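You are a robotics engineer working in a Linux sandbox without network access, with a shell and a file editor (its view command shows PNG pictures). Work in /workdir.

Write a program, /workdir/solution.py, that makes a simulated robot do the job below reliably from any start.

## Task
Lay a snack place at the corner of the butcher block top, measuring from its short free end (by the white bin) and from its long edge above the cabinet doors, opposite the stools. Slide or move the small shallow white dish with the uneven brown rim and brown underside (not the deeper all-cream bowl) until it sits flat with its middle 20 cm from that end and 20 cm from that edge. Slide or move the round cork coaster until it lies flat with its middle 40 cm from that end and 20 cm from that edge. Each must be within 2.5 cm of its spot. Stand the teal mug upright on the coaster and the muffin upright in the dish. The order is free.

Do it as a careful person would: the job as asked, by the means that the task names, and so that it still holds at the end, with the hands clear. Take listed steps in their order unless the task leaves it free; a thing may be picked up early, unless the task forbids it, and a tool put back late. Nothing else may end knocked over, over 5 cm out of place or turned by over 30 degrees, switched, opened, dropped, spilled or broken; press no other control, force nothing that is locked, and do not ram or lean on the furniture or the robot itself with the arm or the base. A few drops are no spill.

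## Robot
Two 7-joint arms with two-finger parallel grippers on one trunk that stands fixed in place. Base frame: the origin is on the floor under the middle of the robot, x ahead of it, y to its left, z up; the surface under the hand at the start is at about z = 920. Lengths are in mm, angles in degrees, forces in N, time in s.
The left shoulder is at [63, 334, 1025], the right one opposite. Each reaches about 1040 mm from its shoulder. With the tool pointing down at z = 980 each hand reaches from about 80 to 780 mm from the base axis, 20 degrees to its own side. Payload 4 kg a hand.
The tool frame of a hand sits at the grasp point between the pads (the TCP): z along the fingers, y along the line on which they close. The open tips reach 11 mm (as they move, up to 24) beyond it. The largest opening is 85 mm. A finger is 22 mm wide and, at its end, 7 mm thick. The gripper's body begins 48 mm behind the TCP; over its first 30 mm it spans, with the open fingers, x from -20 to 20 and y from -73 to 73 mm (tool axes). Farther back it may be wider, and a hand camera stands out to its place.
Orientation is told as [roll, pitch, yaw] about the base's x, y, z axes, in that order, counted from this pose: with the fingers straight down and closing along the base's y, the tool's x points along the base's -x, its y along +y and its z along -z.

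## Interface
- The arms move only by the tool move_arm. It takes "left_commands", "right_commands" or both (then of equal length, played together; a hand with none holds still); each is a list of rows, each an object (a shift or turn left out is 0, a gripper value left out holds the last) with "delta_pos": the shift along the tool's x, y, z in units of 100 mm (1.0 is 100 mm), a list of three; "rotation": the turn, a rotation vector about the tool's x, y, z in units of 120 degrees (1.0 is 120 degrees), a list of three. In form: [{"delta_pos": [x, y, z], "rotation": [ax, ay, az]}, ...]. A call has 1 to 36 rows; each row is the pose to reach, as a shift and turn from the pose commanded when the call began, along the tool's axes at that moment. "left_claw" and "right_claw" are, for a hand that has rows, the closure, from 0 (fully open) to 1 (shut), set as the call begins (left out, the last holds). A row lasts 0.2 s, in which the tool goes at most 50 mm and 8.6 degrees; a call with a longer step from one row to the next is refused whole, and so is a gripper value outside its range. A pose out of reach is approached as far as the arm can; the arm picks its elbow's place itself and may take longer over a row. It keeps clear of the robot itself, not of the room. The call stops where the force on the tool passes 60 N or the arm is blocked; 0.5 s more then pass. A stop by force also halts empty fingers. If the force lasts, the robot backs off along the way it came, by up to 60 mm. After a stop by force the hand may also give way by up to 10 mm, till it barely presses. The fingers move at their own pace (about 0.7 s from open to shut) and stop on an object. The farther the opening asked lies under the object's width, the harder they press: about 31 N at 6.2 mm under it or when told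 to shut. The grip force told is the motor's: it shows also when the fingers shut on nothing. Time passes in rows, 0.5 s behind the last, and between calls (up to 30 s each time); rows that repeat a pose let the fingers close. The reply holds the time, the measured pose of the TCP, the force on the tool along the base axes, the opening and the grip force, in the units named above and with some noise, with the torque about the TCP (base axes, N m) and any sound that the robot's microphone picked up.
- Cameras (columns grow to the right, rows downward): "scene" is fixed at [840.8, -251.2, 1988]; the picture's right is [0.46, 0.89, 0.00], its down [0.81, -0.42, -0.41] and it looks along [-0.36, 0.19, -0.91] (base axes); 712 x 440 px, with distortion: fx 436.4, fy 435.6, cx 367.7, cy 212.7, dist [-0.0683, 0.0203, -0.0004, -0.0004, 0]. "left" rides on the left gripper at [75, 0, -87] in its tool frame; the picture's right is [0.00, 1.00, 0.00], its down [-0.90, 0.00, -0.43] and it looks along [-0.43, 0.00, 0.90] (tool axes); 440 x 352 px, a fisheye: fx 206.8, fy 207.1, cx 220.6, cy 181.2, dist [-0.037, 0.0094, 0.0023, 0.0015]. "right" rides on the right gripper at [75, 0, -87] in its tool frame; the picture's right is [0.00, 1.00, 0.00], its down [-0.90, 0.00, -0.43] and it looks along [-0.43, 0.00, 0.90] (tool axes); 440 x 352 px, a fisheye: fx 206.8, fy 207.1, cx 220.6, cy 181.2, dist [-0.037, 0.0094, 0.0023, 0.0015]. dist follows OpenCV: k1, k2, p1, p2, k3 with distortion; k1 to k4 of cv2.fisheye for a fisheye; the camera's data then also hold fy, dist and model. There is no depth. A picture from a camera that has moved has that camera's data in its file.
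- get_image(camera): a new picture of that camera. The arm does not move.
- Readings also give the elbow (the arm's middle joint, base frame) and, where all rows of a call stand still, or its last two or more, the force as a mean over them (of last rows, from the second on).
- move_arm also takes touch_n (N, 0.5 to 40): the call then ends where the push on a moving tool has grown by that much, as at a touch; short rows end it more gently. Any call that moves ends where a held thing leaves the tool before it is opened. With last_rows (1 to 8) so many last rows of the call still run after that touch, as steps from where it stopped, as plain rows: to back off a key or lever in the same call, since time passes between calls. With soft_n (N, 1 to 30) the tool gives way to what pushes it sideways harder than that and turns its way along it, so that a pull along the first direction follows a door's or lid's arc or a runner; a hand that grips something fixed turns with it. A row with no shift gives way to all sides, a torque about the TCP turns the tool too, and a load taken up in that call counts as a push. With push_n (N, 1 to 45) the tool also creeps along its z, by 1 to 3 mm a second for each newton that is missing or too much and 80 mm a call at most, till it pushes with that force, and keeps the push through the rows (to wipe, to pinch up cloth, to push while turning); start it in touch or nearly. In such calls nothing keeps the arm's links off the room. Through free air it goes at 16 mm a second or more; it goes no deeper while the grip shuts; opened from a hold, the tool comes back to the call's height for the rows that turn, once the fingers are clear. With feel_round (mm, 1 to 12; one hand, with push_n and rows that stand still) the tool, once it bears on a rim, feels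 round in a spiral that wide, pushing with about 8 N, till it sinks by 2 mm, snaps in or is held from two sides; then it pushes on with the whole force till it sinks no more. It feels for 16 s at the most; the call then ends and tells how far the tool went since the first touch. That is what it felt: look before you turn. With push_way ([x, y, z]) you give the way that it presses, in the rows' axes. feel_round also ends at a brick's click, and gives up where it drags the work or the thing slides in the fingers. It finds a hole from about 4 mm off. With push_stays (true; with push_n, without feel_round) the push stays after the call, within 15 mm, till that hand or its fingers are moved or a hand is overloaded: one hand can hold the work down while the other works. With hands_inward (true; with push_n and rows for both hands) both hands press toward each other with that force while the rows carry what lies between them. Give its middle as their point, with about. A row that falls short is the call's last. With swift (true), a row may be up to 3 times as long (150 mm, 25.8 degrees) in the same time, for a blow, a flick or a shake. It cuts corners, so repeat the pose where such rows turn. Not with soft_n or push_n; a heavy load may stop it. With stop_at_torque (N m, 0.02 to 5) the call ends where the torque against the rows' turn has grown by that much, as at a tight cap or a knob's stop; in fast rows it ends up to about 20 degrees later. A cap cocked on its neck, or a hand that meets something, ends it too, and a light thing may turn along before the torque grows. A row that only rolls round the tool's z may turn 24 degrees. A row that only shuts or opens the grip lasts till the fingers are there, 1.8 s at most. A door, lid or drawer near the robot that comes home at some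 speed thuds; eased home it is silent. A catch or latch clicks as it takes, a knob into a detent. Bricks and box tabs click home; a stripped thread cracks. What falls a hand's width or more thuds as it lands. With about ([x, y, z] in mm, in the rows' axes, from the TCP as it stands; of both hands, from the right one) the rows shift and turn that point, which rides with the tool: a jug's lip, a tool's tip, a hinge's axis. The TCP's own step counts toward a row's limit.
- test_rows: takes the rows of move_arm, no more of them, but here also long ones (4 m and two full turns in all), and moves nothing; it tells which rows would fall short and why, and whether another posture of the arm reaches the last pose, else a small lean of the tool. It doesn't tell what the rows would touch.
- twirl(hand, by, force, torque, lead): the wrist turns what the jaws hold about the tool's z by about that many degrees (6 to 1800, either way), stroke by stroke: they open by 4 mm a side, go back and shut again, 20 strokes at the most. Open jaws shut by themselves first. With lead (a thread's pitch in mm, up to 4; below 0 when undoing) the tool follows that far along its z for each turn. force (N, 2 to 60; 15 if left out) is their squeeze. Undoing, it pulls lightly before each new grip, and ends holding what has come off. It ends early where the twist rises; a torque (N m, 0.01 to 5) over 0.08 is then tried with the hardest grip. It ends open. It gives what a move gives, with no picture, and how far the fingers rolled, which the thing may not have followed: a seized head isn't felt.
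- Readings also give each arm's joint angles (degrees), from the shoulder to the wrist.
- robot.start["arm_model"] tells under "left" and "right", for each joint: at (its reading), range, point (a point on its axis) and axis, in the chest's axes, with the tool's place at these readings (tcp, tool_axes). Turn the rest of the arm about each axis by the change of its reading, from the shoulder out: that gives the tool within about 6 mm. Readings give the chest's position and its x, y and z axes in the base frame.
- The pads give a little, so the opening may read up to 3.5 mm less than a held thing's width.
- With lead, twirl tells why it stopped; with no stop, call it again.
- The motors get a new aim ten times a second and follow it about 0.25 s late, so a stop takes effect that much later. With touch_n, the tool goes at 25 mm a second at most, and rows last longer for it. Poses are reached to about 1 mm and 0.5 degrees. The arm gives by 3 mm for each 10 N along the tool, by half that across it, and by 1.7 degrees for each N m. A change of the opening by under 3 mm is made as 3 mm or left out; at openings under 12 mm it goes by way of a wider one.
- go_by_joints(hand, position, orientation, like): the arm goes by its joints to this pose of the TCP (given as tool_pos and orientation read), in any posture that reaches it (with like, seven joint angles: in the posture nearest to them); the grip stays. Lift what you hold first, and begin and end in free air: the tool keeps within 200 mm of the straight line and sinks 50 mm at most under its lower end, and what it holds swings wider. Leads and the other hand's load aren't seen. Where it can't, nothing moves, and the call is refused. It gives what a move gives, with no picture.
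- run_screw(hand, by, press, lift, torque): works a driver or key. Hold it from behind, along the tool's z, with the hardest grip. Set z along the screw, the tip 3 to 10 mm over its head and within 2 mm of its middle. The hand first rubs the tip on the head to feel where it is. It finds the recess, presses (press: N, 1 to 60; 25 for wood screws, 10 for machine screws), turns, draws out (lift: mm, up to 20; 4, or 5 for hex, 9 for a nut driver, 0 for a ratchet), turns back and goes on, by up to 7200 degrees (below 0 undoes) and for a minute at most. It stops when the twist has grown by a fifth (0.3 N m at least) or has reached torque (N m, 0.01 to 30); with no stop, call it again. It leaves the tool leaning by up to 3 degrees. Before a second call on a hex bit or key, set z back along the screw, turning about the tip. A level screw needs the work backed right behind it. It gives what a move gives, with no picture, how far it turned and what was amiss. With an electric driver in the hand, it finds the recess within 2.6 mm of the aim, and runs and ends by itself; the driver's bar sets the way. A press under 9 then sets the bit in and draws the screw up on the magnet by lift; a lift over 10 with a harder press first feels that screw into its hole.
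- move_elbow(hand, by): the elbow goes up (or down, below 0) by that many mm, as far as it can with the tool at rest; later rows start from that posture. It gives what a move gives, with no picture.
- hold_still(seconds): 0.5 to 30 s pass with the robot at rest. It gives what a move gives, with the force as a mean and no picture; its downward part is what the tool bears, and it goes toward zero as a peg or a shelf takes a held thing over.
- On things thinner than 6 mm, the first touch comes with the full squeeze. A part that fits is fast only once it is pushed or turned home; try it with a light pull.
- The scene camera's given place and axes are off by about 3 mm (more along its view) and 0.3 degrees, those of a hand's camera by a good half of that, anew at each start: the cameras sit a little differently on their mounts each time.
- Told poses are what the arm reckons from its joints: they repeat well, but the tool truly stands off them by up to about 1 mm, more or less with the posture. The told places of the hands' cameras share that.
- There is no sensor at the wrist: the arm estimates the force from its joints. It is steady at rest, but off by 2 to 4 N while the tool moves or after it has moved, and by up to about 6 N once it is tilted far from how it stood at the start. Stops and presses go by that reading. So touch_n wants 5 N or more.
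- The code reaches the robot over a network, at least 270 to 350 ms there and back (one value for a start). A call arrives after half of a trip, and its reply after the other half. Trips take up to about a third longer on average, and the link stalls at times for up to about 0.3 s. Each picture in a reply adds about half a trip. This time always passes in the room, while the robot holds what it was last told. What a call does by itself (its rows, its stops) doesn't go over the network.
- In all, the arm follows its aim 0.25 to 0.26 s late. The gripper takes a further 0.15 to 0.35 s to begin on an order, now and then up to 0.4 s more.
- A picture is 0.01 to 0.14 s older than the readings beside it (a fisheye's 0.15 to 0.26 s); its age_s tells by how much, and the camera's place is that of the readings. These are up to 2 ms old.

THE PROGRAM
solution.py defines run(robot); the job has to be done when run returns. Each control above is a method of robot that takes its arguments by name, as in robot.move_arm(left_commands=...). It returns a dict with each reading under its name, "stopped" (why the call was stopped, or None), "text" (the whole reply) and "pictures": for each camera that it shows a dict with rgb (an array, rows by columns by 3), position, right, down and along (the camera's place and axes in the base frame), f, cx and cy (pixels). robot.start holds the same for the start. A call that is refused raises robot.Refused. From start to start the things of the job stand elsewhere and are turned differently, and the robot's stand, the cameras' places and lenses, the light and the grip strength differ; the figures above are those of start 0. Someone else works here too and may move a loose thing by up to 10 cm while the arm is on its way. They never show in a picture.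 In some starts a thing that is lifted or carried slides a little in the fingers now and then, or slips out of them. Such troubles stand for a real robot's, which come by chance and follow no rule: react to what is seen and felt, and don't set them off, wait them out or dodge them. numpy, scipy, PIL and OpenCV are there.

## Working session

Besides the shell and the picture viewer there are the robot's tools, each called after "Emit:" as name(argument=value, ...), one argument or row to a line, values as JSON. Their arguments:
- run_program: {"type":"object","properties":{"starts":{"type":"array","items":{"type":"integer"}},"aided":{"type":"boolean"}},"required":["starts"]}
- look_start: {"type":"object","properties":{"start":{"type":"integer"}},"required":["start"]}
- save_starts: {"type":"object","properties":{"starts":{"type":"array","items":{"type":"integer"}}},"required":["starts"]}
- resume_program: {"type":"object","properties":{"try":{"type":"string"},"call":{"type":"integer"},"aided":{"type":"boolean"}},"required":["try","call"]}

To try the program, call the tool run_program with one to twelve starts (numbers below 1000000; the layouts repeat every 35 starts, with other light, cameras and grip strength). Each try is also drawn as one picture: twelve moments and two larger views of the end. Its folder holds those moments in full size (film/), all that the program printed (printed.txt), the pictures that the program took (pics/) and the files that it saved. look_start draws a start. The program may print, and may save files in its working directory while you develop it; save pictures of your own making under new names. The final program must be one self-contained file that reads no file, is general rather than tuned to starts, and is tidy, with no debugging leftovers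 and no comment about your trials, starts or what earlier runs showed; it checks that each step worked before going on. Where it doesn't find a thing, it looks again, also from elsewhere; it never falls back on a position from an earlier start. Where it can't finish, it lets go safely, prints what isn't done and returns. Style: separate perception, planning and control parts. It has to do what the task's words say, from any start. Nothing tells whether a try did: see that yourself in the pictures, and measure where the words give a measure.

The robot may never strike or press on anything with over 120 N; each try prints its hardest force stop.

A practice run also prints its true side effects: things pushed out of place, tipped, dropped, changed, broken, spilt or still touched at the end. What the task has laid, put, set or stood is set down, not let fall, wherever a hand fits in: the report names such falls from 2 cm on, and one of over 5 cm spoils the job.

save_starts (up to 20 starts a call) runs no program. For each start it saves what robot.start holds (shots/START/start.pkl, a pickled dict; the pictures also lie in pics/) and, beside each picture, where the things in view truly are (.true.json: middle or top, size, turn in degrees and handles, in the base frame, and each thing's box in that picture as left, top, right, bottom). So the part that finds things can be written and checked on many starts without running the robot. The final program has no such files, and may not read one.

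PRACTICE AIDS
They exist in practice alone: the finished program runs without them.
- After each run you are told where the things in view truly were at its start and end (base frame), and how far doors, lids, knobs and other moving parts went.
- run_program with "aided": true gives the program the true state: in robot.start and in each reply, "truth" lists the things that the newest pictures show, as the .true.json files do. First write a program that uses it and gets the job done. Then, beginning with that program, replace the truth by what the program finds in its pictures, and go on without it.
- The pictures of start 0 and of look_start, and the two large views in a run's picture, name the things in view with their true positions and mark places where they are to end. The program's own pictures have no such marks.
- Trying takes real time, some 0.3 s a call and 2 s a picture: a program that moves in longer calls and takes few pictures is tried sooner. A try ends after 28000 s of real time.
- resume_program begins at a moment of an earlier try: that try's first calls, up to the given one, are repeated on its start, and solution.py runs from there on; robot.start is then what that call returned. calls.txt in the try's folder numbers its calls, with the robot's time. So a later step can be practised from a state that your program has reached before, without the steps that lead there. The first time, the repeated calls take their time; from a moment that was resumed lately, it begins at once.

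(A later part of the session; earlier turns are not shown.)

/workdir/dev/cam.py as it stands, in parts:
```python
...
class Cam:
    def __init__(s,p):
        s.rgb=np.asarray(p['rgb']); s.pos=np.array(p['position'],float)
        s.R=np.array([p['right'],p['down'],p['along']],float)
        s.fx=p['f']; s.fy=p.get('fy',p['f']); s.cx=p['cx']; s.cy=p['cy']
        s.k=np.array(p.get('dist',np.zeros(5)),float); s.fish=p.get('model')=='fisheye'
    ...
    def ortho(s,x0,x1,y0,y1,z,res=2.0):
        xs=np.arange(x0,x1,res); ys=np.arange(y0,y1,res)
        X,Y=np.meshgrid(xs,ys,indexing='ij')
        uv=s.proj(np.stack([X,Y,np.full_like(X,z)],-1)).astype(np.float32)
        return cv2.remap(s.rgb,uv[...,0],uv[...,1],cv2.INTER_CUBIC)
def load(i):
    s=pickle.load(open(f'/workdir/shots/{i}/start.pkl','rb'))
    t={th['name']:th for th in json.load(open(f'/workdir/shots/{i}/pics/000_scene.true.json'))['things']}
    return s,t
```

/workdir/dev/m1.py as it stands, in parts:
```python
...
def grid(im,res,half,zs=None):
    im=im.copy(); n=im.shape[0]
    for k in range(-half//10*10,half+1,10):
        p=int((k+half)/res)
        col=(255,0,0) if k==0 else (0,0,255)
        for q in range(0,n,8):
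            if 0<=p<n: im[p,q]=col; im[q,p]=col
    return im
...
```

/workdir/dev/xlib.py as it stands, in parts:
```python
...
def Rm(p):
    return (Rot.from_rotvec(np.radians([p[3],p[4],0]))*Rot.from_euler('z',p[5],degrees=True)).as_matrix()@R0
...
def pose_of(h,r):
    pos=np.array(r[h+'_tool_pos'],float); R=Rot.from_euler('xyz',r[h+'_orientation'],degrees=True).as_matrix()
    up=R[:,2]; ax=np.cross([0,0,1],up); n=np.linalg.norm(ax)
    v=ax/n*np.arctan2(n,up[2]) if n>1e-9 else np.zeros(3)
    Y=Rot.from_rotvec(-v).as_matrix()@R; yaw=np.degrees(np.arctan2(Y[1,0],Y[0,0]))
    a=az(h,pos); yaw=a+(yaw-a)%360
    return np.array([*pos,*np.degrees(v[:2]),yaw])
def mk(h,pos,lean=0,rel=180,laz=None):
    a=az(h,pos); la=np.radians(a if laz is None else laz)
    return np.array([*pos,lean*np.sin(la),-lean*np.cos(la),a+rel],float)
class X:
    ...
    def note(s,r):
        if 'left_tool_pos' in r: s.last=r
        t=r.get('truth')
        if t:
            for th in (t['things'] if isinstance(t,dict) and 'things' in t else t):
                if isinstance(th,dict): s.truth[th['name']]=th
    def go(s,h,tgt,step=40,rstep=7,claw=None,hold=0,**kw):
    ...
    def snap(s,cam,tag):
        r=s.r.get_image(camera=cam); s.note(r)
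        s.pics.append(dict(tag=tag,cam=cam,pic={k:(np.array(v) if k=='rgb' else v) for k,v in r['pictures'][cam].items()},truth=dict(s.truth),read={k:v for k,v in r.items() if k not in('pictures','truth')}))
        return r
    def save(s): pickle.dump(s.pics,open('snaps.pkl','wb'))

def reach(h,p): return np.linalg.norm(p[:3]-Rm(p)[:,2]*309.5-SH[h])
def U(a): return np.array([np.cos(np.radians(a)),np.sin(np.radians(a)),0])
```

```bash
cd /workdir; python3 - <<'E'
s=open('dev/xlib.py').read()
s+='''
_L=open('log.txt','w')
def print(*a,end='\\n'): _L.write(' '.join(map(str,a))+end); _L.flush()
'''
open('dev/xlib.py','w').write(s)
E
cat > dev/e4.py <<'E'
PLAN={774:(62,966),814:(58,966),806:(54,966),631:(62,966),782:(58,966),816:(60,966),734:(62,958),783:(64,956)}
def run(robot):
    x=X(robot)
    T=lambda n:np.array(x.truth[n]['centre'],float)
    try:
        val,zz=PLAN[int(T('muffin')[0])]; print('MODE',val,zz)
        h='right'; mf=T('muffin'); p=mf.copy(); p[2]=zz
        def rec(tag,r):
            x.note(r); t=x.truth['muffin']; m=pose_of(h,r)
            print('REC',tag,r['time_s'],'w',r[h+'_width'],'f',r[h+'_finger_force'],'rel',(T('muffin')-m[:3]).round(0),'z',t['centre'][2],'tilt',t['tilt'],'yaw',t['yaw'],(r['stopped'] or '')[:60])
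        lean=next(l for l in range(20,60,2) if reach(h,mk(h,p+[0,0,40],l))<718)
        g=mk(h,p,lean,180); ax=Rm(g)[:,2]; up=g.copy(); up[:3]-=ax*80; hi=up.copy(); hi[:3]-=ax*100
        x.go(h,hi); x.go(h,up)
        for cyc in range(3):
            x.snap(h,'mf pre')
            g[:2]=T('muffin')[:2]; up=g.copy(); up[:3]-=ax*80; x.go(h,up)
            rec('at',x.go(h,g,step=15))
            rec('close',x.go(h,g,claw=float(1-val/85)))
            for k in range(3): rec('hold',robot.hold_still(seconds=.5))
            l=g.copy(); l[2]+=12; rec('lift',x.go(h,l,step=6)); x.snap(h,'mf lift')
            for k in range(2):
                m=l.copy(); m[1]+=20; rec('mv',x.go(h,m,step=7)); rec('mv',x.go(h,l,step=7))
            rec('down',x.go(h,g,step=4)); rec('open',x.go(h,g,claw=0)); x.go(h,up,step=20)
    finally: x.save()
E
cat dev/xlib.py dev/e4.py > solution.py
```

```text
(no output)
```

Emit:
run_program(
  starts=[0,1,2,4,5,7,8,9],
  aided=true,
)

```text
start 0: the program ran to its end; ended at 74 s after 50 calls; force stops 0; side effects: none; picture: runs/006_start0/film.png
truly, at the start (base frame, mm): game dish middle [678.0, 55.0, 941.0], turned -5.0 degrees; butcher block top top [780.0, -220.0, 920.0], turned 90.0 degrees; coaster middle [660.0, -200.0, 923.0], turned 90.0 degrees; mug middle [519.0, -432.0, 968.0], turned 166.0 degrees; muffin middle [774.0, -134.0, 957.0], turned 104.0 degrees; sponge middle [610.0, -290.0, 934.0]
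truly, at the end (base frame, mm): game dish middle [678.0, 55.0, 941.0], turned -5.0 degrees; butcher block top top [780.0, -220.0, 920.0], turned 90.0 degrees; coaster middle [660.0, -200.0, 923.0], turned 90.0 degrees; mug middle [519.0, -432.0, 968.0], turned 166.0 degrees; muffin middle [778.0, -134.0, 957.0], turned 101.0 degrees; sponge middle [610.0, -290.0, 934.0]; spoon middle [721.0, -390.0, 923.0], turned 98.0 degrees; placemat middle [1075.0, 45.0, 921.0], its own corners [[1245.0, -206.0, 922.0], [1250.0, 294.0, 922.0], [905.0, 297.0, 922.0], [900.0, -203.0, 922.0]], 100% lying open; bowl middle [700.0, -530.0, 951.0], turned 90.0 degrees

start 1: the program ran to its end; ended at 73 s after 50 calls; force stops 0; side effects: muffin broken; picture: runs/006_start1/film.png
truly, at the start (base frame, mm): game dish middle [496.0, 84.0, 941.0], turned 5.0 degrees; butcher block top top [780.0, -270.0, 920.0], turned 90.0 degrees; coaster middle [660.0, -250.0, 923.0], turned 90.0 degrees; mug middle [305.0, -419.0, 968.0], turned 85.0 degrees; muffin middle [814.0, -309.0, 957.0], turned 100.0 degrees; sponge middle [610.0, -340.0, 934.0]
truly, at the end (base frame, mm): game dish middle [496.0, 84.0, 941.0], turned 5.0 degrees; butcher block top top [780.0, -270.0, 920.0], turned 90.0 degrees; coaster middle [660.0, -250.0, 923.0], turned 90.0 degrees; mug middle [305.0, -419.0, 968.0], turned 85.0 degrees; muffin middle [817.0, -315.0, 957.0], turned 102.0 degrees; spoon middle [721.0, -440.0, 923.0], turned 98.0 degrees; sponge middle [610.0, -340.0, 934.0]; bowl middle [700.0, -580.0, 951.0], turned 90.0 degrees; salt jar cap middle [830.0, -650.0, 1008.0], turned 130.0 degrees; salt jar middle [830.0, -650.0, 966.0], turned 130.0 degrees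; pepper jar cap middle [825.0, -720.0, 1008.0], turned 150.0 degrees; pepper jar middle [825.0, -720.0, 966.0], turned 150.0 degrees; placemat middle [1075.0, -5.0, 921.0], its own corners [[1245.0, -256.0, 922.0], [1250.0, 244.0, 922.0], [905.0, 247.0, 922.0], [900.0, -253.0, 922.0]], 100% lying open

start 2: the program ran to its end; ended at 74 s after 50 calls; force stops 0; side effects: muffin broken; picture: runs/006_start2/film.png
truly, at the start (base frame, mm): game dish middle [518.0, 254.0, 941.0], turned 133.0 degrees; butcher block top top [780.0, -170.0, 920.0], turned 90.0 degrees; coaster middle [660.0, -150.0, 923.0], turned 90.0 degrees; mug middle [493.0, -252.0, 968.0], turned -76.0 degrees; muffin middle [806.0, 4.0, 957.0], turned -156.0 degrees; sponge middle [610.0, -240.0, 934.0]
truly, at the end (base frame, mm): game dish middle [518.0, 254.0, 941.0], turned 133.0 degrees; butcher block top top [780.0, -170.0, 920.0], turned 90.0 degrees; coaster middle [660.0, -150.0, 923.0], turned 90.0 degrees; mug middle [493.0, -252.0, 968.0], turned -76.0 degrees; muffin middle [810.0, 6.0, 957.0], turned -145.0 degrees; sponge middle [610.0, -240.0, 934.0]; placemat middle [1075.0, 95.0, 921.0], its own corners [[1245.0, -156.0, 922.0], [1250.0, 343.0, 922.0], [905.0, 346.0, 922.0], [900.0, -153.0, 922.0]], 100% lying open; spoon middle [721.0, -340.0, 923.0], turned 98.0 degrees

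start 4: the program ran to its end; ended at 68 s after 50 calls; force stops 0; side effects: none; picture: runs/006_start4/film.png
truly, at the start (base frame, mm): game dish middle [654.0, 116.0, 941.0], turned -158.0 degrees; butcher block top top [680.0, -220.0, 920.0], turned 90.0 degrees; coaster middle [560.0, -200.0, 923.0], turned 90.0 degrees; mug middle [372.0, -30.0, 968.0], turned -17.0 degrees; muffin middle [631.0, -26.0, 957.0], turned -90.0 degrees; sponge middle [510.0, -290.0, 934.0]; spoon middle [621.0, -390.0, 923.0], turned 98.0 degrees; bowl middle [600.0, -530.0, 951.0], turned 90.0 degrees
truly, at the end (base frame, mm): game dish middle [654.0, 116.0, 941.0], turned -158.0 degrees; butcher block top top [680.0, -220.0, 920.0], turned 90.0 degrees; coaster middle [560.0, -200.0, 923.0], turned 90.0 degrees; mug middle [372.0, -30.0, 968.0], turned -17.0 degrees; muffin middle [637.0, -26.0, 957.0], turned -89.0 degrees; sponge middle [510.0, -290.0, 934.0]; spoon middle [621.0, -390.0, 923.0], turned 98.0 degrees; placemat middle [975.0, 45.0, 921.0], its own corners [[1145.0, -206.0, 922.0], [1150.0, 294.0, 922.0], [805.0, 297.0, 922.0], [800.0, -203.0, 922.0]], 100% lying open

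start 5: the program ran to its end; ended at 72 s after 50 calls; force stops 0; side effects: none; picture: runs/006_start5/film.png
truly, at the start (base frame, mm): game dish middle [648.0, 146.0, 941.0], turned 63.0 degrees; butcher block top top [780.0, -320.0, 920.0], turned 90.0 degrees; coaster middle [660.0, -300.0, 923.0], turned 90.0 degrees; mug middle [475.0, -267.0, 968.0], turned 96.0 degrees; muffin middle [782.0, -313.0, 957.0], turned 28.0 degrees; sponge middle [610.0, -390.0, 934.0]
truly, at the end (base frame, mm): game dish middle [648.0, 146.0, 941.0], turned 63.0 degrees; butcher block top top [780.0, -320.0, 920.0], turned 90.0 degrees; coaster middle [660.0, -300.0, 923.0], turned 90.0 degrees; mug middle [475.0, -267.0, 968.0], turned 96.0 degrees; muffin middle [764.0, -368.0, 957.0], turned 18.0 degrees; sponge middle [610.0, -390.0, 934.0]; spoon middle [721.0, -490.0, 923.0], turned 98.0 degrees; bowl middle [700.0, -630.0, 951.0], turned 90.0 degrees; salt jar middle [830.0, -700.0, 966.0], turned 130.0 degrees; pepper jar middle [825.0, -770.0, 966.0], turned 150.0 degrees

start 7: the program ran to its end; ended at 73 s after 50 calls; force stops 0; side effects: none; picture: runs/006_start7/film.png
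truly, at the start (base frame, mm): game dish middle [644.0, -31.0, 941.0], turned 137.0 degrees; butcher block top top [830.0, -270.0, 920.0], turned 90.0 degrees; coaster middle [710.0, -250.0, 923.0], turned 90.0 degrees; mug middle [398.0, -100.0, 968.0], turned 153.0 degrees; muffin middle [816.0, -93.0, 957.0], turned 99.0 degrees; sponge middle [660.0, -340.0, 934.0]
truly, at the end (base frame, mm): game dish middle [644.0, -31.0, 941.0], turned 137.0 degrees; butcher block top top [830.0, -270.0, 920.0], turned 90.0 degrees; coaster middle [710.0, -250.0, 923.0], turned 90.0 degrees; mug middle [398.0, -100.0, 968.0], turned 153.0 degrees; muffin middle [819.0, -93.0, 957.0], turned 98.0 degrees; sponge middle [660.0, -340.0, 934.0]; spoon middle [771.0, -440.0, 923.0], turned 98.0 degrees; placemat middle [1125.0, -5.0, 921.0], its own corners [[1295.0, -256.0, 922.0], [1300.0, 243.0, 922.0], [955.0, 246.0, 922.0], [950.0, -253.0, 922.0]], 100% lying open

start 8: the program ran to its end; ended at 71 s after 50 calls; force stops 0; side effects: none; picture: runs/006_start8/film.png
truly, at the start (base frame, mm): game dish middle [532.0, 335.0, 941.0], turned -126.0 degrees; butcher block top top [680.0, -170.0, 920.0], turned 90.0 degrees; coaster middle [560.0, -150.0, 923.0], turned 90.0 degrees; mug middle [317.0, -350.0, 968.0], turned 112.0 degrees; muffin middle [734.0, 54.0, 957.0], turned -23.0 degrees; sponge middle [510.0, -240.0, 934.0]; spoon middle [621.0, -340.0, 923.0], turned 98.0 degrees
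truly, at the end (base frame, mm): game dish middle [532.0, 335.0, 941.0], turned -126.0 degrees; butcher block top top [680.0, -170.0, 920.0], turned 90.0 degrees; coaster middle [560.0, -150.0, 923.0], turned 90.0 degrees; mug middle [317.0, -350.0, 968.0], turned 112.0 degrees; muffin middle [736.0, 63.0, 957.0], turned -28.0 degrees; placemat middle [975.0, 95.0, 921.0], its own corners [[1145.0, -156.0, 922.0], [1150.0, 343.0, 922.0], [805.0, 346.0, 922.0], [800.0, -153.0, 922.0]], 100% lying open; sponge middle [510.0, -240.0, 934.0]; spoon middle [621.0, -340.0, 923.0], turned 98.0 degrees

start 9: the program ran to its end; ended at 73 s after 50 calls; force stops 0; side effects: none; picture: runs/006_start9/film.png
truly, at the start (base frame, mm): game dish middle [618.0, 229.0, 941.0], turned 118.0 degrees; butcher block top top [730.0, -270.0, 920.0], turned 90.0 degrees; coaster middle [610.0, -250.0, 923.0], turned 90.0 degrees; mug middle [426.0, -212.0, 968.0], turned -78.0 degrees; muffin middle [783.0, -260.0, 957.0], turned -131.0 degrees; sponge middle [560.0, -340.0, 934.0]; spoon middle [671.0, -440.0, 923.0], turned 98.0 degrees
truly, at the end (base frame, mm): game dish middle [618.0, 229.0, 941.0], turned 118.0 degrees; butcher block top top [730.0, -270.0, 920.0], turned 90.0 degrees; coaster middle [610.0, -250.0, 923.0], turned 90.0 degrees; mug middle [426.0, -212.0, 968.0], turned -78.0 degrees; muffin middle [784.0, -270.0, 957.0], turned -137.0 degrees; sponge middle [560.0, -340.0, 934.0]; spoon middle [671.0, -440.0, 923.0], turned 98.0 degrees; bowl middle [650.0, -580.0, 951.0], turned 90.0 degrees; salt jar middle [780.0, -650.0, 966.0], turned 130.0 degrees; placemat middle [1025.0, -5.0, 921.0], its own corners [[1195.0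, -256.0, 922.0], [1200.0, 243.0, 922.0], [855.0, 246.0, 922.0], [850.0, -253.0, 922.0]], 100% lying open
```

```bash
cd /workdir; cat > dev/rec.py <<'E'
import sys,re,glob
for d in sorted(glob.glob(f'runs/{sys.argv[1]}_start*')):
    L=open(d+'/log.txt').read().splitlines(); print(d,L[0])
    cur=[];info=[]
    for l in L:
        m=re.match(r'REC (\w+) \S+ w (\S+) f (\S+) rel \[(.*)\] z (\S+) tilt (\S+) yaw (\S+) ?(.*)',l)
        if not m: continue
        tag,w,f,rel,z,t,yw,st=m.groups()
        if tag=='at': continue
        if tag=='open': print('  ',' '.join(cur),'|',' '.join(info)); cur=[];info=[]; continue
        cur.append(f"{float(w):.0f}/{f}"+('!' if st else ''))
        if tag in('mv','lift'): info.append(f"z{float(z)-957:.0f}t{t}")
E
python3 dev/rec.py 006
```

```text
runs/006_start0 MODE 62 966
   64/5.1 64/4.8 64/4.5 64/4.4 64/3.8 64/4.1 64/4.0 64/3.3 64/3.5 64/4.3 | z10t0 z10t0 z11t0 z10t0 z11t0
   63/4.4 64/4.6 64/5.3 64/4.6 62/0.0 58/13.8! 63/2.9 63/2.8 63/2.9 63/3.8 | z1t1 z1t2 z1t0 z0t0 z1t0
   63/3.1 63/2.8 63/2.2 63/2.3 63/2.2 63/1.9 63/1.7 63/2.3 63/2.0 63/2.5 | z12t0 z12t0 z13t0 z12t0 z12t0
runs/006_start1 MODE 58 966
   60/5.0 60/4.1 60/4.1 60/3.9 59/3.5 59/4.5 60/3.9 60/4.1 60/3.9 59/4.2 | z12t0 z13t0 z12t0 z12t0 z12t0
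   59/4.2 57/7.6 57/6.6 57/7.0 57/6.5 57/6.6 57/6.1 57/5.9 57/6.3 57/6.9 | z9t0 z10t0 z10t0 z10t0 z10t0
   59/3.8 56/5.4 56/4.6 56/5.2 56/4.8 56/4.2 56/4.9 56/5.0 56/4.8 56/4.5 | z12t0 z12t0 z12t0 z12t0 z12t0
runs/006_start2 MODE 54 966
   55/4.7 56/5.2 56/5.4 56/5.6 56/5.2 56/4.3 56/4.1 56/4.5 56/4.1 56/4.3 | z11t0 z11t0 z12t0 z12t0 z11t0
   62/20.2! 56/4.1 54/2.9 54/3.5 54/2.5 54/2.8 54/2.9 54/2.7 54/3.0 54/2.7 | z14t0 z13t0 z14t0 z13t0 z13t0
   52/4.1 52/3.6 52/4.1 52/4.3 52/2.8 52/3.3 52/2.8 52/3.2 52/2.9 52/3.1 | z11t0 z11t0 z12t0 z11t0 z11t0
runs/006_start4 MODE 62 966
   65/6.3 64/4.5 64/4.8 64/4.7 64/4.3 64/4.2 64/3.9 64/4.4 64/4.1 64/5.0 | z10t0 z10t0 z10t0 z10t0 z11t0
   65/7.3 64/4.4 64/5.0 64/4.5 64/4.0 64/4.4 64/3.9 64/4.0 64/4.0 64/4.4 | z10t0 z10t0 z10t0 z10t0 z11t0
   65/7.0 64/5.0 64/5.5 64/5.2 64/4.4 64/4.0 64/3.6 64/3.9 64/4.6 64/5.0 | z9t0 z9t0 z10t0 z9t0 z10t0
runs/006_start5 MODE 58 966
   60/4.4 60/4.3 60/3.7 60/4.0 60/3.7 60/3.6 60/3.7 60/3.8 60/3.8 60/3.3 | z10t1 z11t1 z10t1 z10t1 z10t1
   60/4.8 60/4.1 60/4.4 60/4.1 60/2.7 59/3.8 59/3.4 59/3.0 59/3.1 59/4.8 | z7t24 z7t23 z7t23 z8t23 z7t23
   60/4.0 60/3.9 60/4.5 60/4.4 59/3.8 59/3.9 59/3.5 59/3.6 59/3.9 60/5.7 | z6t21 z6t20 z6t20 z7t20 z7t21
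runs/006_start7 MODE 60 966
   60/9.0 60/7.6 60/7.8 60/7.7 60/6.5 60/6.7 60/6.7 60/6.6 60/6.8 60/7.4 | z9t0 z10t0 z10t0 z9t0 z10t0
   60/7.2 60/6.8 60/7.7 60/7.2 60/6.5 60/6.0 60/6.4 60/6.3 60/6.6 60/7.7 | z7t4 z8t4 z8t4 z8t4 z7t4
   60/6.3 60/6.2 60/6.1 60/6.4 60/4.8 60/5.5 60/5.1 60/5.6 60/5.2 60/6.7 | z10t0 z10t0 z10t0 z10t0 z10t0
runs/006_start8 MODE 62 958
   64/5.5 64/5.2 64/4.8 64/4.8 64/3.6 64/3.8 64/3.8 64/4.0 64/4.0 64/4.6 | z10t0 z10t0 z10t0 z9t0 z10t0
   64/4.6 64/5.4 64/4.8 64/5.0 72/0.3! 64/5.1 64/5.0 64/4.7 64/5.0 64/7.3 | z1t0 z1t0 z1t0 z0t0 z1t0
   64/4.6 64/4.4 64/4.9 64/4.5 64/3.4 64/3.7 64/3.7 64/3.7 64/3.5 64/3.7 | z10t0 z10t0 z10t0 z10t0 z11t0
runs/006_start9 MODE 64 956
   66/3.7 65/3.1 66/2.9 66/3.1 65/2.1 65/2.5 65/2.1 65/2.1 65/2.9 65/2.1 | z11t0 z11t0 z12t0 z12t0 z12t0
   65/3.7 65/3.7 65/3.5 65/3.4 65/2.2 65/2.2 65/2.3 65/2.6 65/2.4 65/2.8 | z11t0 z12t0 z12t0 z12t0 z10t2
   65/4.2 65/3.5 65/3.1 65/3.1 65/2.1 65/2.0 65/2.0 65/2.4 65/2.1 65/2.4 | z12t0 z12t0 z12t0 z12t0 z12t0
```

Emit:
save_starts(
  starts=[40,41,42,43,44,45,46,47,48,49,50,51,52,53,54,55,56,57,58,59],
)

```text
shots/40: start.pkl, pics/000_scene.true.json, pics/000_right.true.json, pics/000_left.true.json
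shots/41: start.pkl, pics/000_scene.true.json, pics/000_right.true.json, pics/000_left.true.json
shots/42: start.pkl, pics/000_scene.true.json, pics/000_right.true.json, pics/000_left.true.json
shots/43: start.pkl, pics/000_scene.true.json, pics/000_right.true.json, pics/000_left.true.json
shots/44: start.pkl, pics/000_scene.true.json, pics/000_right.true.json, pics/000_left.true.json
shots/45: start.pkl, pics/000_scene.true.json, pics/000_right.true.json, pics/000_left.true.json
shots/46: start.pkl, pics/000_scene.true.json, pics/000_right.true.json, pics/000_left.true.json
shots/47: start.pkl, pics/000_scene.true.json, pics/000_right.true.json, pics/000_left.true.json
shots/48: start.pkl, pics/000_scene.true.json, pics/000_right.true.json, pics/000_left.true.json
shots/49: start.pkl, pics/000_scene.true.json, pics/000_right.true.json, pics/000_left.true.json
shots/50: start.pkl, pics/000_scene.true.json, pics/000_right.true.json, pics/000_left.true.json
shots/51: start.pkl, pics/000_scene.true.json, pics/000_right.true.json, pics/000_left.true.json
shots/52: start.pkl, pics/000_scene.true.json, pics/000_right.true.json, pics/000_left.true.json
shots/53: start.pkl, pics/000_scene.true.json, pics/000_right.true.json, pics/000_left.true.json
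shots/54: start.pkl, pics/000_scene.true.json, pics/000_right.true.json, pics/000_left.true.json
shots/55: start.pkl, pics/000_scene.true.json, pics/000_right.true.json, pics/000_left.true.json
shots/56: start.pkl, pics/000_scene.true.json, pics/000_right.true.json, pics/000_left.true.json
shots/57: start.pkl, pics/000_scene.true.json, pics/000_right.true.json, pics/000_left.true.json
shots/58: start.pkl, pics/000_scene.true.json, pics/000_right.true.json, pics/000_left.true.json
shots/59: start.pkl, pics/000_scene.true.json, pics/000_right.true.json, pics/000_left.true.json
```

Emit:
save_starts(
  starts=[60,61,62,63,64,65,66,67,68,69,70,71,72,73,74,75,76,77,78,79],
)

```text
shots/60: start.pkl, pics/000_scene.true.json, pics/000_right.true.json, pics/000_left.true.json
shots/61: start.pkl, pics/000_scene.true.json, pics/000_right.true.json, pics/000_left.true.json
shots/62: start.pkl, pics/000_scene.true.json, pics/000_right.true.json, pics/000_left.true.json
shots/63: start.pkl, pics/000_scene.true.json, pics/000_right.true.json, pics/000_left.true.json
shots/64: start.pkl, pics/000_scene.true.json, pics/000_right.true.json, pics/000_left.true.json
shots/65: start.pkl, pics/000_scene.true.json, pics/000_right.true.json, pics/000_left.true.json
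shots/66: start.pkl, pics/000_scene.true.json, pics/000_right.true.json, pics/000_left.true.json
shots/67: start.pkl, pics/000_scene.true.json, pics/000_right.true.json, pics/000_left.true.json
shots/68: start.pkl, pics/000_scene.true.json, pics/000_right.true.json, pics/000_left.true.json
shots/69: start.pkl, pics/000_scene.true.json, pics/000_right.true.json, pics/000_left.true.json
shots/70: start.pkl, pics/000_scene.true.json, pics/000_right.true.json, pics/000_left.true.json
shots/71: start.pkl, pics/000_scene.true.json, pics/000_right.true.json, pics/000_left.true.json
shots/72: start.pkl, pics/000_scene.true.json, pics/000_right.true.json, pics/000_left.true.json
shots/73: start.pkl, pics/000_scene.true.json, pics/000_right.true.json, pics/000_left.true.json
shots/74: start.pkl, pics/000_scene.true.json, pics/000_right.true.json, pics/000_left.true.json
shots/75: start.pkl, pics/000_scene.true.json, pics/000_right.true.json, pics/000_left.true.json
shots/76: start.pkl, pics/000_scene.true.json, pics/000_right.true.json, pics/000_left.true.json
shots/77: start.pkl, pics/000_scene.true.json, pics/000_right.true.json, pics/000_left.true.json
shots/78: start.pkl, pics/000_scene.true.json, pics/000_right.true.json, pics/000_left.true.json
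shots/79: start.pkl, pics/000_scene.true.json, pics/000_right.true.json, pics/000_left.true.json
```

```bash
cd /workdir; cat > dev/col.py <<'E'
import sys; sys.path.insert(0,'dev')
from cam import *
np.set_printoptions(precision=2,suppress=True,linewidth=200)
R={}
def feat(c): c=np.asarray(c,float)+4; return np.stack([np.log(c[...,0]/c[...,1]),np.log(c[...,2]/c[...,1]),np.log(c[...,1])],-1)
for i in range(80):
    s,t=load(i); c=Cam(s['pictures']['scene']); tx,ty,_=t['butcher block top']['top']; ex,ey=tx-510,ty+730
    def patch(u,v,z,hu,hv=None):
        hv=hv or hu; return c.ortho(ex+u-hu,ex+u+hu,ey-v-hv,ey-v+hv,z).reshape(-1,3)
    w=patch(330,400,920,280,380); w=w[w.sum(1)>0]; W=np.median(feat(w),0)
    d=t['game dish']['centre']; m=t['muffin']['centre']
    for n,p in dict(wood=w,sponge=patch(340,800,948,15),coaster=patch(390,710,927,25),light=patch(545,250,920,5,40),light2=patch(178,500,920,8,60),dish=patch(d[0]-ex,ey-d[1],950,35),bowl=patch(430,1040,960,30),mat=patch(670,460,920,20),floor=patch(330,-40,920,15),muffin=patch(m[0]-ex,ey-m[1],985,15)).items():
        p=p[p.sum(1)>0]
        if len(p): R.setdefault(n,[]).append(np.r_[np.median(feat(p),0),np.median(feat(p),0)-W])
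for n,v in R.items():
    print(n); print(np.percentile(v,[3,50,97],axis=0))
S=pickle.load(open('runs/005_start6/snaps.pkl','rb'))
for s in S[:4]: print(s['tag'],s['truth']['muffin']['centre'],s['pic']['position'])
E
python3 dev/col.py; grep -E "REC (at|open)" runs/006_start5/log.txt
```

```text
wood
[[ 0.26 -0.71  4.61  0.    0.    0.  ]
 [ 0.35 -0.6   4.77  0.    0.    0.  ]
 [ 0.41 -0.48  4.91  0.    0.    0.  ]]
sponge
[[ 0.07 -0.85  4.88 -0.25 -0.25  0.16]
 [ 0.14 -0.75  5.14 -0.21 -0.14  0.37]
 [ 0.18 -0.62  5.39 -0.15 -0.07  0.56]]
coaster
[[ 0.24 -0.68  4.54 -0.08 -0.07 -0.2 ]
 [ 0.3  -0.6   4.8  -0.05  0.01  0.02]
 [ 0.35 -0.48  5.05 -0.    0.08  0.22]]
light
[[ 0.09 -0.61  4.84 -0.23 -0.03  0.13]
 [ 0.18 -0.5   5.16 -0.16  0.1   0.39]
 [ 0.25 -0.4   5.36 -0.09  0.19  0.57]]
light2
[[ 0.   -0.65  4.98 -0.3   0.02  0.3 ]
 [ 0.14 -0.48  5.27 -0.2   0.13  0.5 ]
 [ 0.23 -0.06  5.48 -0.14  0.48  0.63]]
dish
[[-0.01 -0.19  5.22 -0.35  0.41  0.43]
 [ 0.04 -0.14  5.41 -0.3   0.46  0.64]
 [ 0.09 -0.06  5.51 -0.25  0.54  0.74]]
bowl
[[ 0.01 -0.29  5.03 -0.33  0.33  0.31]
 [ 0.07 -0.2   5.33 -0.29  0.42  0.56]
 [ 0.12 -0.13  5.48 -0.23  0.49  0.69]]
mat
[[ 0.05 -0.25  4.85 -0.27  0.33  0.13]
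 [ 0.11 -0.2   5.02 -0.23  0.41  0.25]
 [ 0.16 -0.12  5.16 -0.19  0.49  0.35]]
floor
[[-0.04 -0.22  4.7  -0.38  0.35 -0.06]
 [ 0.02 -0.07  5.34 -0.32  0.53  0.58]
 [ 0.12 -0.02  5.48 -0.2   0.63  0.71]]
muffin
[[ 0.31 -0.92  4.67 -0.03 -0.28 -0.13]
 [ 0.39 -0.78  4.93  0.05 -0.18  0.18]
 [ 0.46 -0.65  5.13  0.11 -0.06  0.31]]
s [883.0, -64.0, 957.0] [ 836.3  233.6 1984.2]
mf hi [883.0, -64.0, 957.0] [ 782.8  -96.9 1223.3]
mf pre [817.0, -93.0, 957.0] [ 841.5  -78.2 1144.3]
pre [817.0, -93.0, 957.0] [ 836.3  233.6 1984.2]
REC at 11.2 w 85.0 f 0.2 rel [ 0.  1. -8.] z 957.0 tilt 0 yaw 26.0 
REC open 27.4 w 85.0 f 0.1 rel [ 1.  3. -8.] z 957.0 tilt 0 yaw 22.0 
REC at 32.6 w 85.0 f 0.0 rel [ 0.  0. -8.] z 957.0 tilt 0 yaw 22.0 
REC open 48.5 w 85.0 f 0.1 rel [-21.   1.  -9.] z 957.0 tilt 0 yaw 18.0 
REC at 53.7 w 85.0 f 0.1 rel [ 1.  0. -8.] z 957.0 tilt 0 yaw 18.0 
REC open 69.8 w 85.0 f 0.0 rel [-17.   0.  -9.] z 957.0 tilt 0 yaw 18.0 
```

```bash
cd /workdir; mkdir -p src; cat > src/a_head.py <<'E'
"""Lay a snack place at the corner of a butcher block top.

The dish and the coaster are slid to their spots, the muffin is stood in the dish and
the mug on the coaster.  The file has four parts: perception (pictures to places),
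planning (grips and routes), control (arm moves) and the job that ties them together.
Lengths are in mm, angles in degrees, forces in N, places in the robot's base frame.
"""
import heapq
import itertools
from dataclasses import dataclass

import cv2
import numpy as np
from scipy import ndimage
from scipy.spatial.transform import Rotation

TOP_Z = 920.0
SPOTS = {"dish": (200.0, 200.0), "coaster": (400.0, 200.0)}  # from the end, from the edge


@dataclass(frozen=True)
class Shape:
    """A round thing: outer radius, height, and the circle by which it is seen."""
    radius: float
    height: float
    ring_radius: float
    ring_height: float


SHAPES = {
    "dish": Shape(70.0, 42.0, 67.5, 41.0),
    "coaster": Shape(48.0, 7.0, 48.0, 7.0),
    "mug": Shape(39.0, 95.0, 37.0, 94.0),
    "muffin": Shape(39.0, 75.0, 36.5, 48.0),
}
DISH_FLOOR = 7.0
HANDLE_REACH = 78.0


def unit(angle):
    """Level unit vector(s) at an angle from the base's x."""
    angle = np.radians(angle)
    return np.stack([np.cos(angle), np.sin(angle)], -1)


def bearing(vector):
    vector = np.asarray(vector)
    return np.degrees(np.arctan2(vector[..., 1], vector[..., 0]))


def wrapped(angle):
    return (angle + 180.0) % 360.0 - 180.0


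def distance(a, b):
    return np.linalg.norm(np.asarray(a) - np.asarray(b), axis=-1)


def at_height(xy, height):
    """Points that lie `height` above the top."""
    xy = np.asarray(xy, float)
    z = np.broadcast_to(TOP_Z + np.asarray(height, float), xy.shape[:-1])
    return np.concatenate([xy, z[..., None]], -1)


E
cat > src/b_perc.py <<'E'
# ======================================================================================
# Perception
# ======================================================================================

class Grid:
    """A level raster; its rows run along the base's x and its columns along y."""

    def __init__(self, low, high, step):
        self.low, self.step = np.asarray(low, float), step
        axes = [np.arange(a, b + step / 2, step) for a, b in zip(low, high)]
        self.xy = np.stack(np.meshgrid(*axes, indexing="ij"), -1)
        self.shape = self.xy.shape[:2]

    @classmethod
    def around(cls, centre, reach, step):
        return cls(np.asarray(centre) - reach, np.asarray(centre) + reach, step)

    def cell(self, xy):
        index = np.rint((np.asarray(xy) - self.low) / self.step).astype(int)
        index = np.clip(index, 0, np.array(self.shape) - 1)
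        return index[..., 0], index[..., 1]


def chroma(rgb):
    """Log ratios red/green and blue/green, and log brightness."""
    logs = np.log(rgb + 4.0)
    return np.stack([logs[..., 0] - logs[..., 1], logs[..., 2] - logs[..., 1], logs[..., 1]], -1)


class Colours:
    """What a view shows at a 2-D array of points, classed relative to the wood's colour."""

    def __init__(self, rgb, seen, wood):
        self.rgb = rgb
        self.red, self.blue, self.light = np.moveaxis(chroma(rgb) - wood, -1, 0)
        self.teal = seen & (self.red < -0.45) & (self.blue - self.red > 0.95) & (rgb[..., 1] > 35)
        self.teal &= rgb[..., 1] > 1.06 * rgb[..., 0]
        self.grey = seen & (self.blue > 0.27) & ~self.teal
        self.white = self.grey & (self.light > 0.0)
        self.yellow = seen & (self.red + self.blue < -0.22) & (self.red < -0.11) & ~self.teal
        self.wood = seen & (self.blue < 0.24) & (self.red > -0.33) & ~self.yellow
        self.seen = seen


class View:
    """A picture together with its camera."""

    def __init__(self, picture):
        self.rgb = np.asarray(picture["rgb"], np.float32)
        self.position = np.asarray(picture["position"], float)
        self.axes = np.array([picture[k] for k in ("right", "down", "along")], float)
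        self.focal = np.array([picture["f"], picture.get("fy", picture["f"])], float)
        self.centre = np.array([picture["cx"], picture["cy"]], float)
        self.dist = np.asarray(picture.get("dist", np.zeros(5)), float)
        self.fisheye = picture.get("model") == "fisheye"
        tones = chroma(self.rgb[::2, ::2]).reshape(-1, 3)
        warm = (tones[:, 0] > 0.12) & (tones[:, 1] < -0.33)
        self.wood = np.median(tones[warm] if warm.any() else tones, axis=0)

    def project(self, points):
        """Pixels of points, and whether each lies in the usable field."""
        x, y, z = np.moveaxis((points - self.position) @ self.axes.T, -1, 0)
        off_axis = np.arctan2(np.hypot(x, y), z)
        if self.fisheye:
            bent = off_axis * np.polyval([*self.dist[3::-1], 1.0], off_axis ** 2)
            plane = np.stack([x, y], -1) * (bent / np.maximum(np.hypot(x, y), 1e-9))[..., None]
        else:
            k1, k2, p1, p2, k3 = self.dist
            x, y = x / np.maximum(z, 1.0), y / np.maximum(z, 1.0)
            r2 = x * x + y * y
            gain = np.polyval([k3, k2, k1, 1.0], r2)
            plane = np.stack([x * gain + 2 * p1 * x * y + p2 * (r2 + 2 * x * x),
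                              y * gain + 2 * p2 * x * y + p1 * (r2 + 2 * y * y)], -1)
        pixels = self.centre + self.focal * plane
        size = np.array(self.rgb.shape[1::-1])
        inside = ((pixels > 1) & (pixels < size - 2)).all(-1) & (off_axis < np.radians(60))
        if self.fisheye:
            inside &= distance(pixels, self.centre) < 0.48 * size[0]
        return pixels.astype(np.float32), inside

    def colours(self, xy, height):
        pixels, seen = self.project(at_height(xy, height))
        rgb = cv2.remap(self.rgb, pixels, None, cv2.INTER_CUBIC, borderMode=cv2.BORDER_REPLICATE)
        return Colours(np.clip(rgb, 0, 255), seen, self.wood)

    def grain(self, xy, height):
        """The size of a pixel at a place, in mm."""
        return float(distance(at_height(xy, height), self.position)) / self.focal[0]


def annulus(inner, outer, step):
    """A soft-edged ring kernel that sums to one, and the angle of each of its cells."""
    half = int(np.ceil(outer / step)) + 1
    x, y = np.mgrid[-half:half + 1, -half:half + 1] * step
    r = np.hypot(x, y)
    kernel = np.clip((outer - r) / step + 0.5, 0, 1) * np.clip((r - inner) / step + 0.5, 0, 1)
    return (kernel / kernel.sum()).astype(np.float32), np.arctan2(y, x).astype(np.float32)


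def spread(field, kernel):
    return cv2.filter2D(field.astype(np.float32), -1, kernel, borderType=cv2.BORDER_CONSTANT)


def smooth(image, sigma):
    return cv2.GaussianBlur(image.astype(np.float32), (0, 0), sigma)


class Plan:
    """A view redrawn from straight above, true to scale at one height."""

    def __init__(self, view, grid, height, hidden=None):
        self.grid, self.colours = grid, view.colours(grid.xy, height)
        self.grain = view.grain(grid.xy.mean((0, 1)), height)
        seen = self.colours.seen if hidden is None else self.colours.seen & ~hidden
        self.seen = ndimage.binary_erosion(seen, iterations=2)
        image = smooth(np.sqrt(self.colours.rgb), max(0.7, 0.4 * self.grain / grid.step))
        gx, gy = np.gradient(image, axis=(0, 1))
        floor = (0.12 * grid.step / self.grain) ** 2
        weight = self.seen / ((gx * gx + gy * gy).sum(-1) + floor)
        self.edge_cos = (gx * gx - gy * gy).sum(-1) * weight
        self.edge_sin = (2 * gx * gy).sum(-1) * weight

    def share(self, field, inner, outer):
        """Mean of a field over the visible part of a ring about each cell."""
        kernel, _ = annulus(inner, outer, self.grid.step)
        return spread(field * self.seen, kernel) / np.maximum(spread(self.seen, kernel), 0.3)

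    def roundness(self, radius, width):
        """How well the edges follow a circle about each cell: 0 by chance, 1 at best."""
        kernel, angle = annulus(radius - width / 2, radius + width / 2, self.grid.step)
        votes = (spread(self.edge_cos, kernel * np.cos(2 * angle))
                 + spread(self.edge_sin, kernel * np.sin(2 * angle)))
        return votes / np.maximum(spread(self.seen, kernel), 0.55)

    def specks(self):
        """Small dark spots on a warm ground, such as the chips of a muffin."""
        sigma = 2.6 / self.grid.step
        light = smooth(self.colours.light, sigma)
        gx, gy = np.gradient(light)
        (gxx, gxy), gyy = np.gradient(gx), np.gradient(gy, axis=1)
        weakest = ((gxx + gyy) / 2 - np.hypot((gxx - gyy) / 2, gxy)) * sigma ** 2
        warm = smooth(self.colours.blue, 3 * sigma) < 0.12
        return np.clip((weakest - 0.012) / 0.02, 0, 1) * warm


def ramp(value, low, high):
    return np.clip((value - low) / (high - low), 0, 1)


def likeness(name, plan):
    """For each cell, how much it looks like the middle of the named thing."""
    tones, radius = plan.colours, SHAPES[name].ring_radius
    width = max(2.0, 1.3 * plan.grain)
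    if name == "dish":
        return plan.roundness(radius, width + 3) * ramp(plan.share(tones.white, 50, 62), 0.3, 0.7)
    if name == "mug":
        rim = ramp(plan.share(tones.teal, radius - 2, radius + 2), 0.03, 0.3)
        hollow = ramp(plan.share(tones.teal, 0, radius - 8), 0.4, 0.1)
        return plan.roundness(radius, width + 3) * rim * hollow
    specks = plan.share(plan.specks(), 0, 32)
    if name == "muffin":
        return ramp(specks, 0.0, 0.06) * (0.25 + plan.roundness(radius, width + 5))
    plain = ramp(plan.share(tones.wood, 0, radius - 5), 0.5, 0.8) * ramp(specks, 0.03, 0.01)
    return plan.roundness(radius, width) * plain


def candidates(name, view, grid, allowed, floor=0.0, hidden=None):
    """Places where the named thing may be, as (score, xy), the best first."""
    score = likeness(name, Plan(view, grid, floor + SHAPES[name].ring_height, hidden))
    peaks = (score == ndimage.maximum_filter(score, int(60 / grid.step))) & (score > 0.05) & allowed
    return sorted(zip(score[peaks], grid.xy[peaks]), key=lambda found: -found[0])


E
cat > dev/t1.py <<'E'
import sys,pickle,glob; sys.path.insert(0,'dev')
from cam import load
exec(open('src/a_head.py').read()+open('src/b_perc.py').read())
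np.set_printoptions(precision=2,suppress=True,linewidth=200)
TN=dict(dish='game dish',coaster='coaster',mug='mug',muffin='muffin')
def true_xy(t,n):
    c=np.array(t[TN[n]]['centre'][:2])
    return c-19.5*unit(t['mug']['yaw']) if n=='mug' else c
if __name__=='__main__':
  R={n:[] for n in TN}
  for i in range(80):
    s,t=load(i); v=View(s['pictures']['scene']); tx,ty,_=t['butcher block top']['top']; ex,ey=tx-510,ty+730
    g=Grid((ex-80,ey-1200),(ex+800,ey+80),2.0); ok=(g.xy[...,0]>ex)&(g.xy[...,1]<ey)
    for n in TN:
        c=candidates(n,v,g,ok); p=true_xy(t,n)
        good=[(a,distance(b,p)) for a,b in c if distance(b,p)<30]; bad=[(a,b) for a,b in c if distance(b,p)>=30 and not(n=='dish' and distance(b,(ex+430,ey-1040))<50)]
        gs,e=good[0] if good else (0,99); bs=bad[0][0] if bad else 0
        R[n].append((gs,e,bs))
        if gs<1.5*bs or gs<.25: print(i,n,'good %.2f err %.0f bad %.2f'%(gs,e,bs), bad[0][1]-(ex,ey) if bad else '')
  for n in R: print(n); print(np.percentile(R[n],[0,10,50,90,100],axis=0).T)
E
time python3 dev/t1.py
```

```text
1 coaster good 0.82 err 8 bad 0.58 [  416. -1176.]
2 muffin good 0.72 err 13 bad 0.66 [ 386. -866.]
3 coaster good 0.76 err 2 bad 0.53 [  420. -1168.]
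4 muffin good 0.87 err 5 bad 0.64 [ 374. -860.]
5 muffin good 0.79 err 5 bad 0.64 [ 366. -864.]
8 muffin good 0.77 err 6 bad 0.56 [ 158. -886.]
9 muffin good 0.85 err 2 bad 0.71 [ 388. -864.]
10 mug good 0.23 err 7 bad 0.12 [ 104. -644.]
10 muffin good 0.78 err 7 bad 0.52 [ 386. -872.]
11 muffin good 0.76 err 3 bad 0.51 [ 520. -404.]
12 muffin good 0.74 err 2 bad 0.66 [ 378. -860.]
13 muffin good 0.76 err 6 bad 0.55 [ 424. -560.]
14 muffin good 0.88 err 4 bad 0.59 [ 378. -868.]
16 muffin good 0.76 err 14 bad 0.69 [ 386. -866.]
19 muffin good 0.72 err 4 bad 0.61 [ 384. -874.]
21 coaster good 0.85 err 9 bad 0.58 [  116. -1182.]
22 muffin good 0.74 err 2 bad 0.61 [ 370. -872.]
26 muffin good 0.67 err 3 bad 0.54 [ 380. -870.]
28 dish good 0.47 err 4 bad 0.54 [ 666. -458.]
28 muffin good 0.82 err 1 bad 0.62 [ 364. -866.]
30 muffin good 0.87 err 4 bad 0.58 [ 380. -868.]
31 coaster good 0.83 err 11 bad 0.69 [ 466. -936.]
31 muffin good 0.77 err 11 bad 0.67 [ 160. -824.]
33 muffin good 0.74 err 3 bad 0.63 [ 392. -864.]
34 muffin good 0.81 err 8 bad 0.73 [ 464. -922.]
35 muffin good 0.78 err 4 bad 0.61 [ 392. -868.]
36 coaster good 0.80 err 4 bad 0.59 [  422. -1172.]
37 muffin good 0.77 err 4 bad 0.58 [ 368. -872.]
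38 coaster good 0.78 err 4 bad 0.53 [  378. -1174.]
41 muffin good 0.81 err 7 bad 0.55 [  458. -1138.]
42 muffin good 0.82 err 5 bad 0.72 [ 450. -920.]
44 muffin good 0.85 err 3 bad 0.68 [ 390. -864.]
45 coaster good 0.66 err 9 bad 0.67 [ 472. -948.]
45 muffin good 0.73 err 7 bad 0.74 [ 386. -926.]
46 muffin good 0.80 err 12 bad 0.71 [ 450. -920.]
48 muffin good 0.83 err 5 bad 0.57 [ 384. -868.]
51 muffin good 0.86 err 13 bad 0.60 [ 362. -868.]
52 muffin good 0.80 err 4 bad 0.54 [ 248. -220.]
53 muffin good 0.73 err 6 bad 0.54 [ 452. -932.]
54 coaster good 0.84 err 2 bad 0.60 [ 520. -940.]
55 dish good 0.81 err 9 bad 0.54 [ 262. -598.]
55 muffin good 0.78 err 9 bad 0.62 [ 240. -748.]
57 muffin good 0.84 err 2 bad 0.75 [ 452. -926.]
58 muffin good 0.77 err 13 bad 0.55 [  460. -1142.]
61 muffin good 0.73 err 9 bad 0.61 [ 372. -868.]
63 coaster good 0.85 err 3 bad 0.63 [ 466. -946.]
65 muffin good 0.86 err 2 bad 0.66 [ 378. -866.]
66 mug good 0.29 err 6 bad 0.20 [ 174. -784.]
66 muffin good 0.82 err 5 bad 0.61 [ 384. -864.]
67 muffin good 0.85 err 11 bad 0.61 [ 372. -868.]
68 muffin good 0.77 err 1 bad 0.67 [ 388. -866.]
69 muffin good 0.80 err 6 bad 0.59 [ 382. -858.]
73 muffin good 0.77 err 6 bad 0.55 [ 360. -874.]
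74 muffin good 0.95 err 13 bad 0.70 [ 448. -916.]
75 muffin good 0.81 err 2 bad 0.71 [ 384. -860.]
77 coaster good 0.85 err 6 bad 0.59 [ 462. -940.]
79 coaster good 0.80 err 0 bad 0.54 [ 718. -166.]
dish
[[ 0.47  0.89  0.94  0.96  0.98]
 [ 0.    2.    5.    9.24 14.21]
 [ 0.28  0.33  0.47  0.54  0.57]]
coaster
[[ 0.66  0.79  0.84  0.87  0.9 ]
 [ 0.    2.    4.47 10.77 14.42]
 [ 0.42  0.45  0.5   0.56  0.69]]
mug
[[ 0.23  0.76  0.85  0.89  0.91]
 [ 0.72  2.4   5.15 10.1  12.07]
 [ 0.    0.1   0.15  0.25  0.34]]
muffin
[[ 0.67  0.73  0.8   0.87  0.95]
 [ 1.    2.24  5.1  11.2  14.04]
 [ 0.37  0.45  0.55  0.69  0.75]]
real	0m51.935s
user	0m47.546s
sys	0m4.056s
```

```bash
cd /workdir; cat > dev/e5.py <<'E'
def run(robot):
    x=X(robot)
    T=lambda n:np.array(x.truth[n]['centre'],float)
    def look(h,p,tag,d=170):
        for l in range(16,60,2):
            g=mk(h,p,l); g[:3]-=Rm(g)[:,2]*d
            if reach(h,g)<720: break
        a=x.cmd[h].copy()
        if a[2]<1100: a[2]=1100; x.go(h,a)
        x.go(h,g,step=48,rstep=8); x.snap(h,tag)
    try:
        x.go('left',mk('left',[200,600,1220],0,180),rstep=8)
        x.go('right',mk('right',[200,-600,1220],0,180),rstep=8)
        x.snap('scene','park')
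        tx,ty,_=x.truth['butcher block top']['top']; ex,ey=tx-510,ty+730
        look('left',[ex+130,ey-150,920],'corner',260)
        look('left',T('game dish'),'dish'); look('left',T('game dish'),'dish',100)
        x.go('left',mk('left',[400,334,1220],0,180)); x.go('left',mk('left',[200,600,1220],0,180))
        m=T('mug')-U(x.truth['mug']['yaw'])*19.5; m[2]=1015
        look('right',m,'mug',140)
        look('right',[ex+430,ey-1040,960],'bowl')
        look('right',T('coaster'),'coaster')
        look('right',T('muffin'),'muffin'); look('right',T('muffin')+[0,0,8],'muffin',80)
    finally: x.save()
E
cat dev/xlib.py dev/e5.py > solution.py
```

```text
(no output)
```

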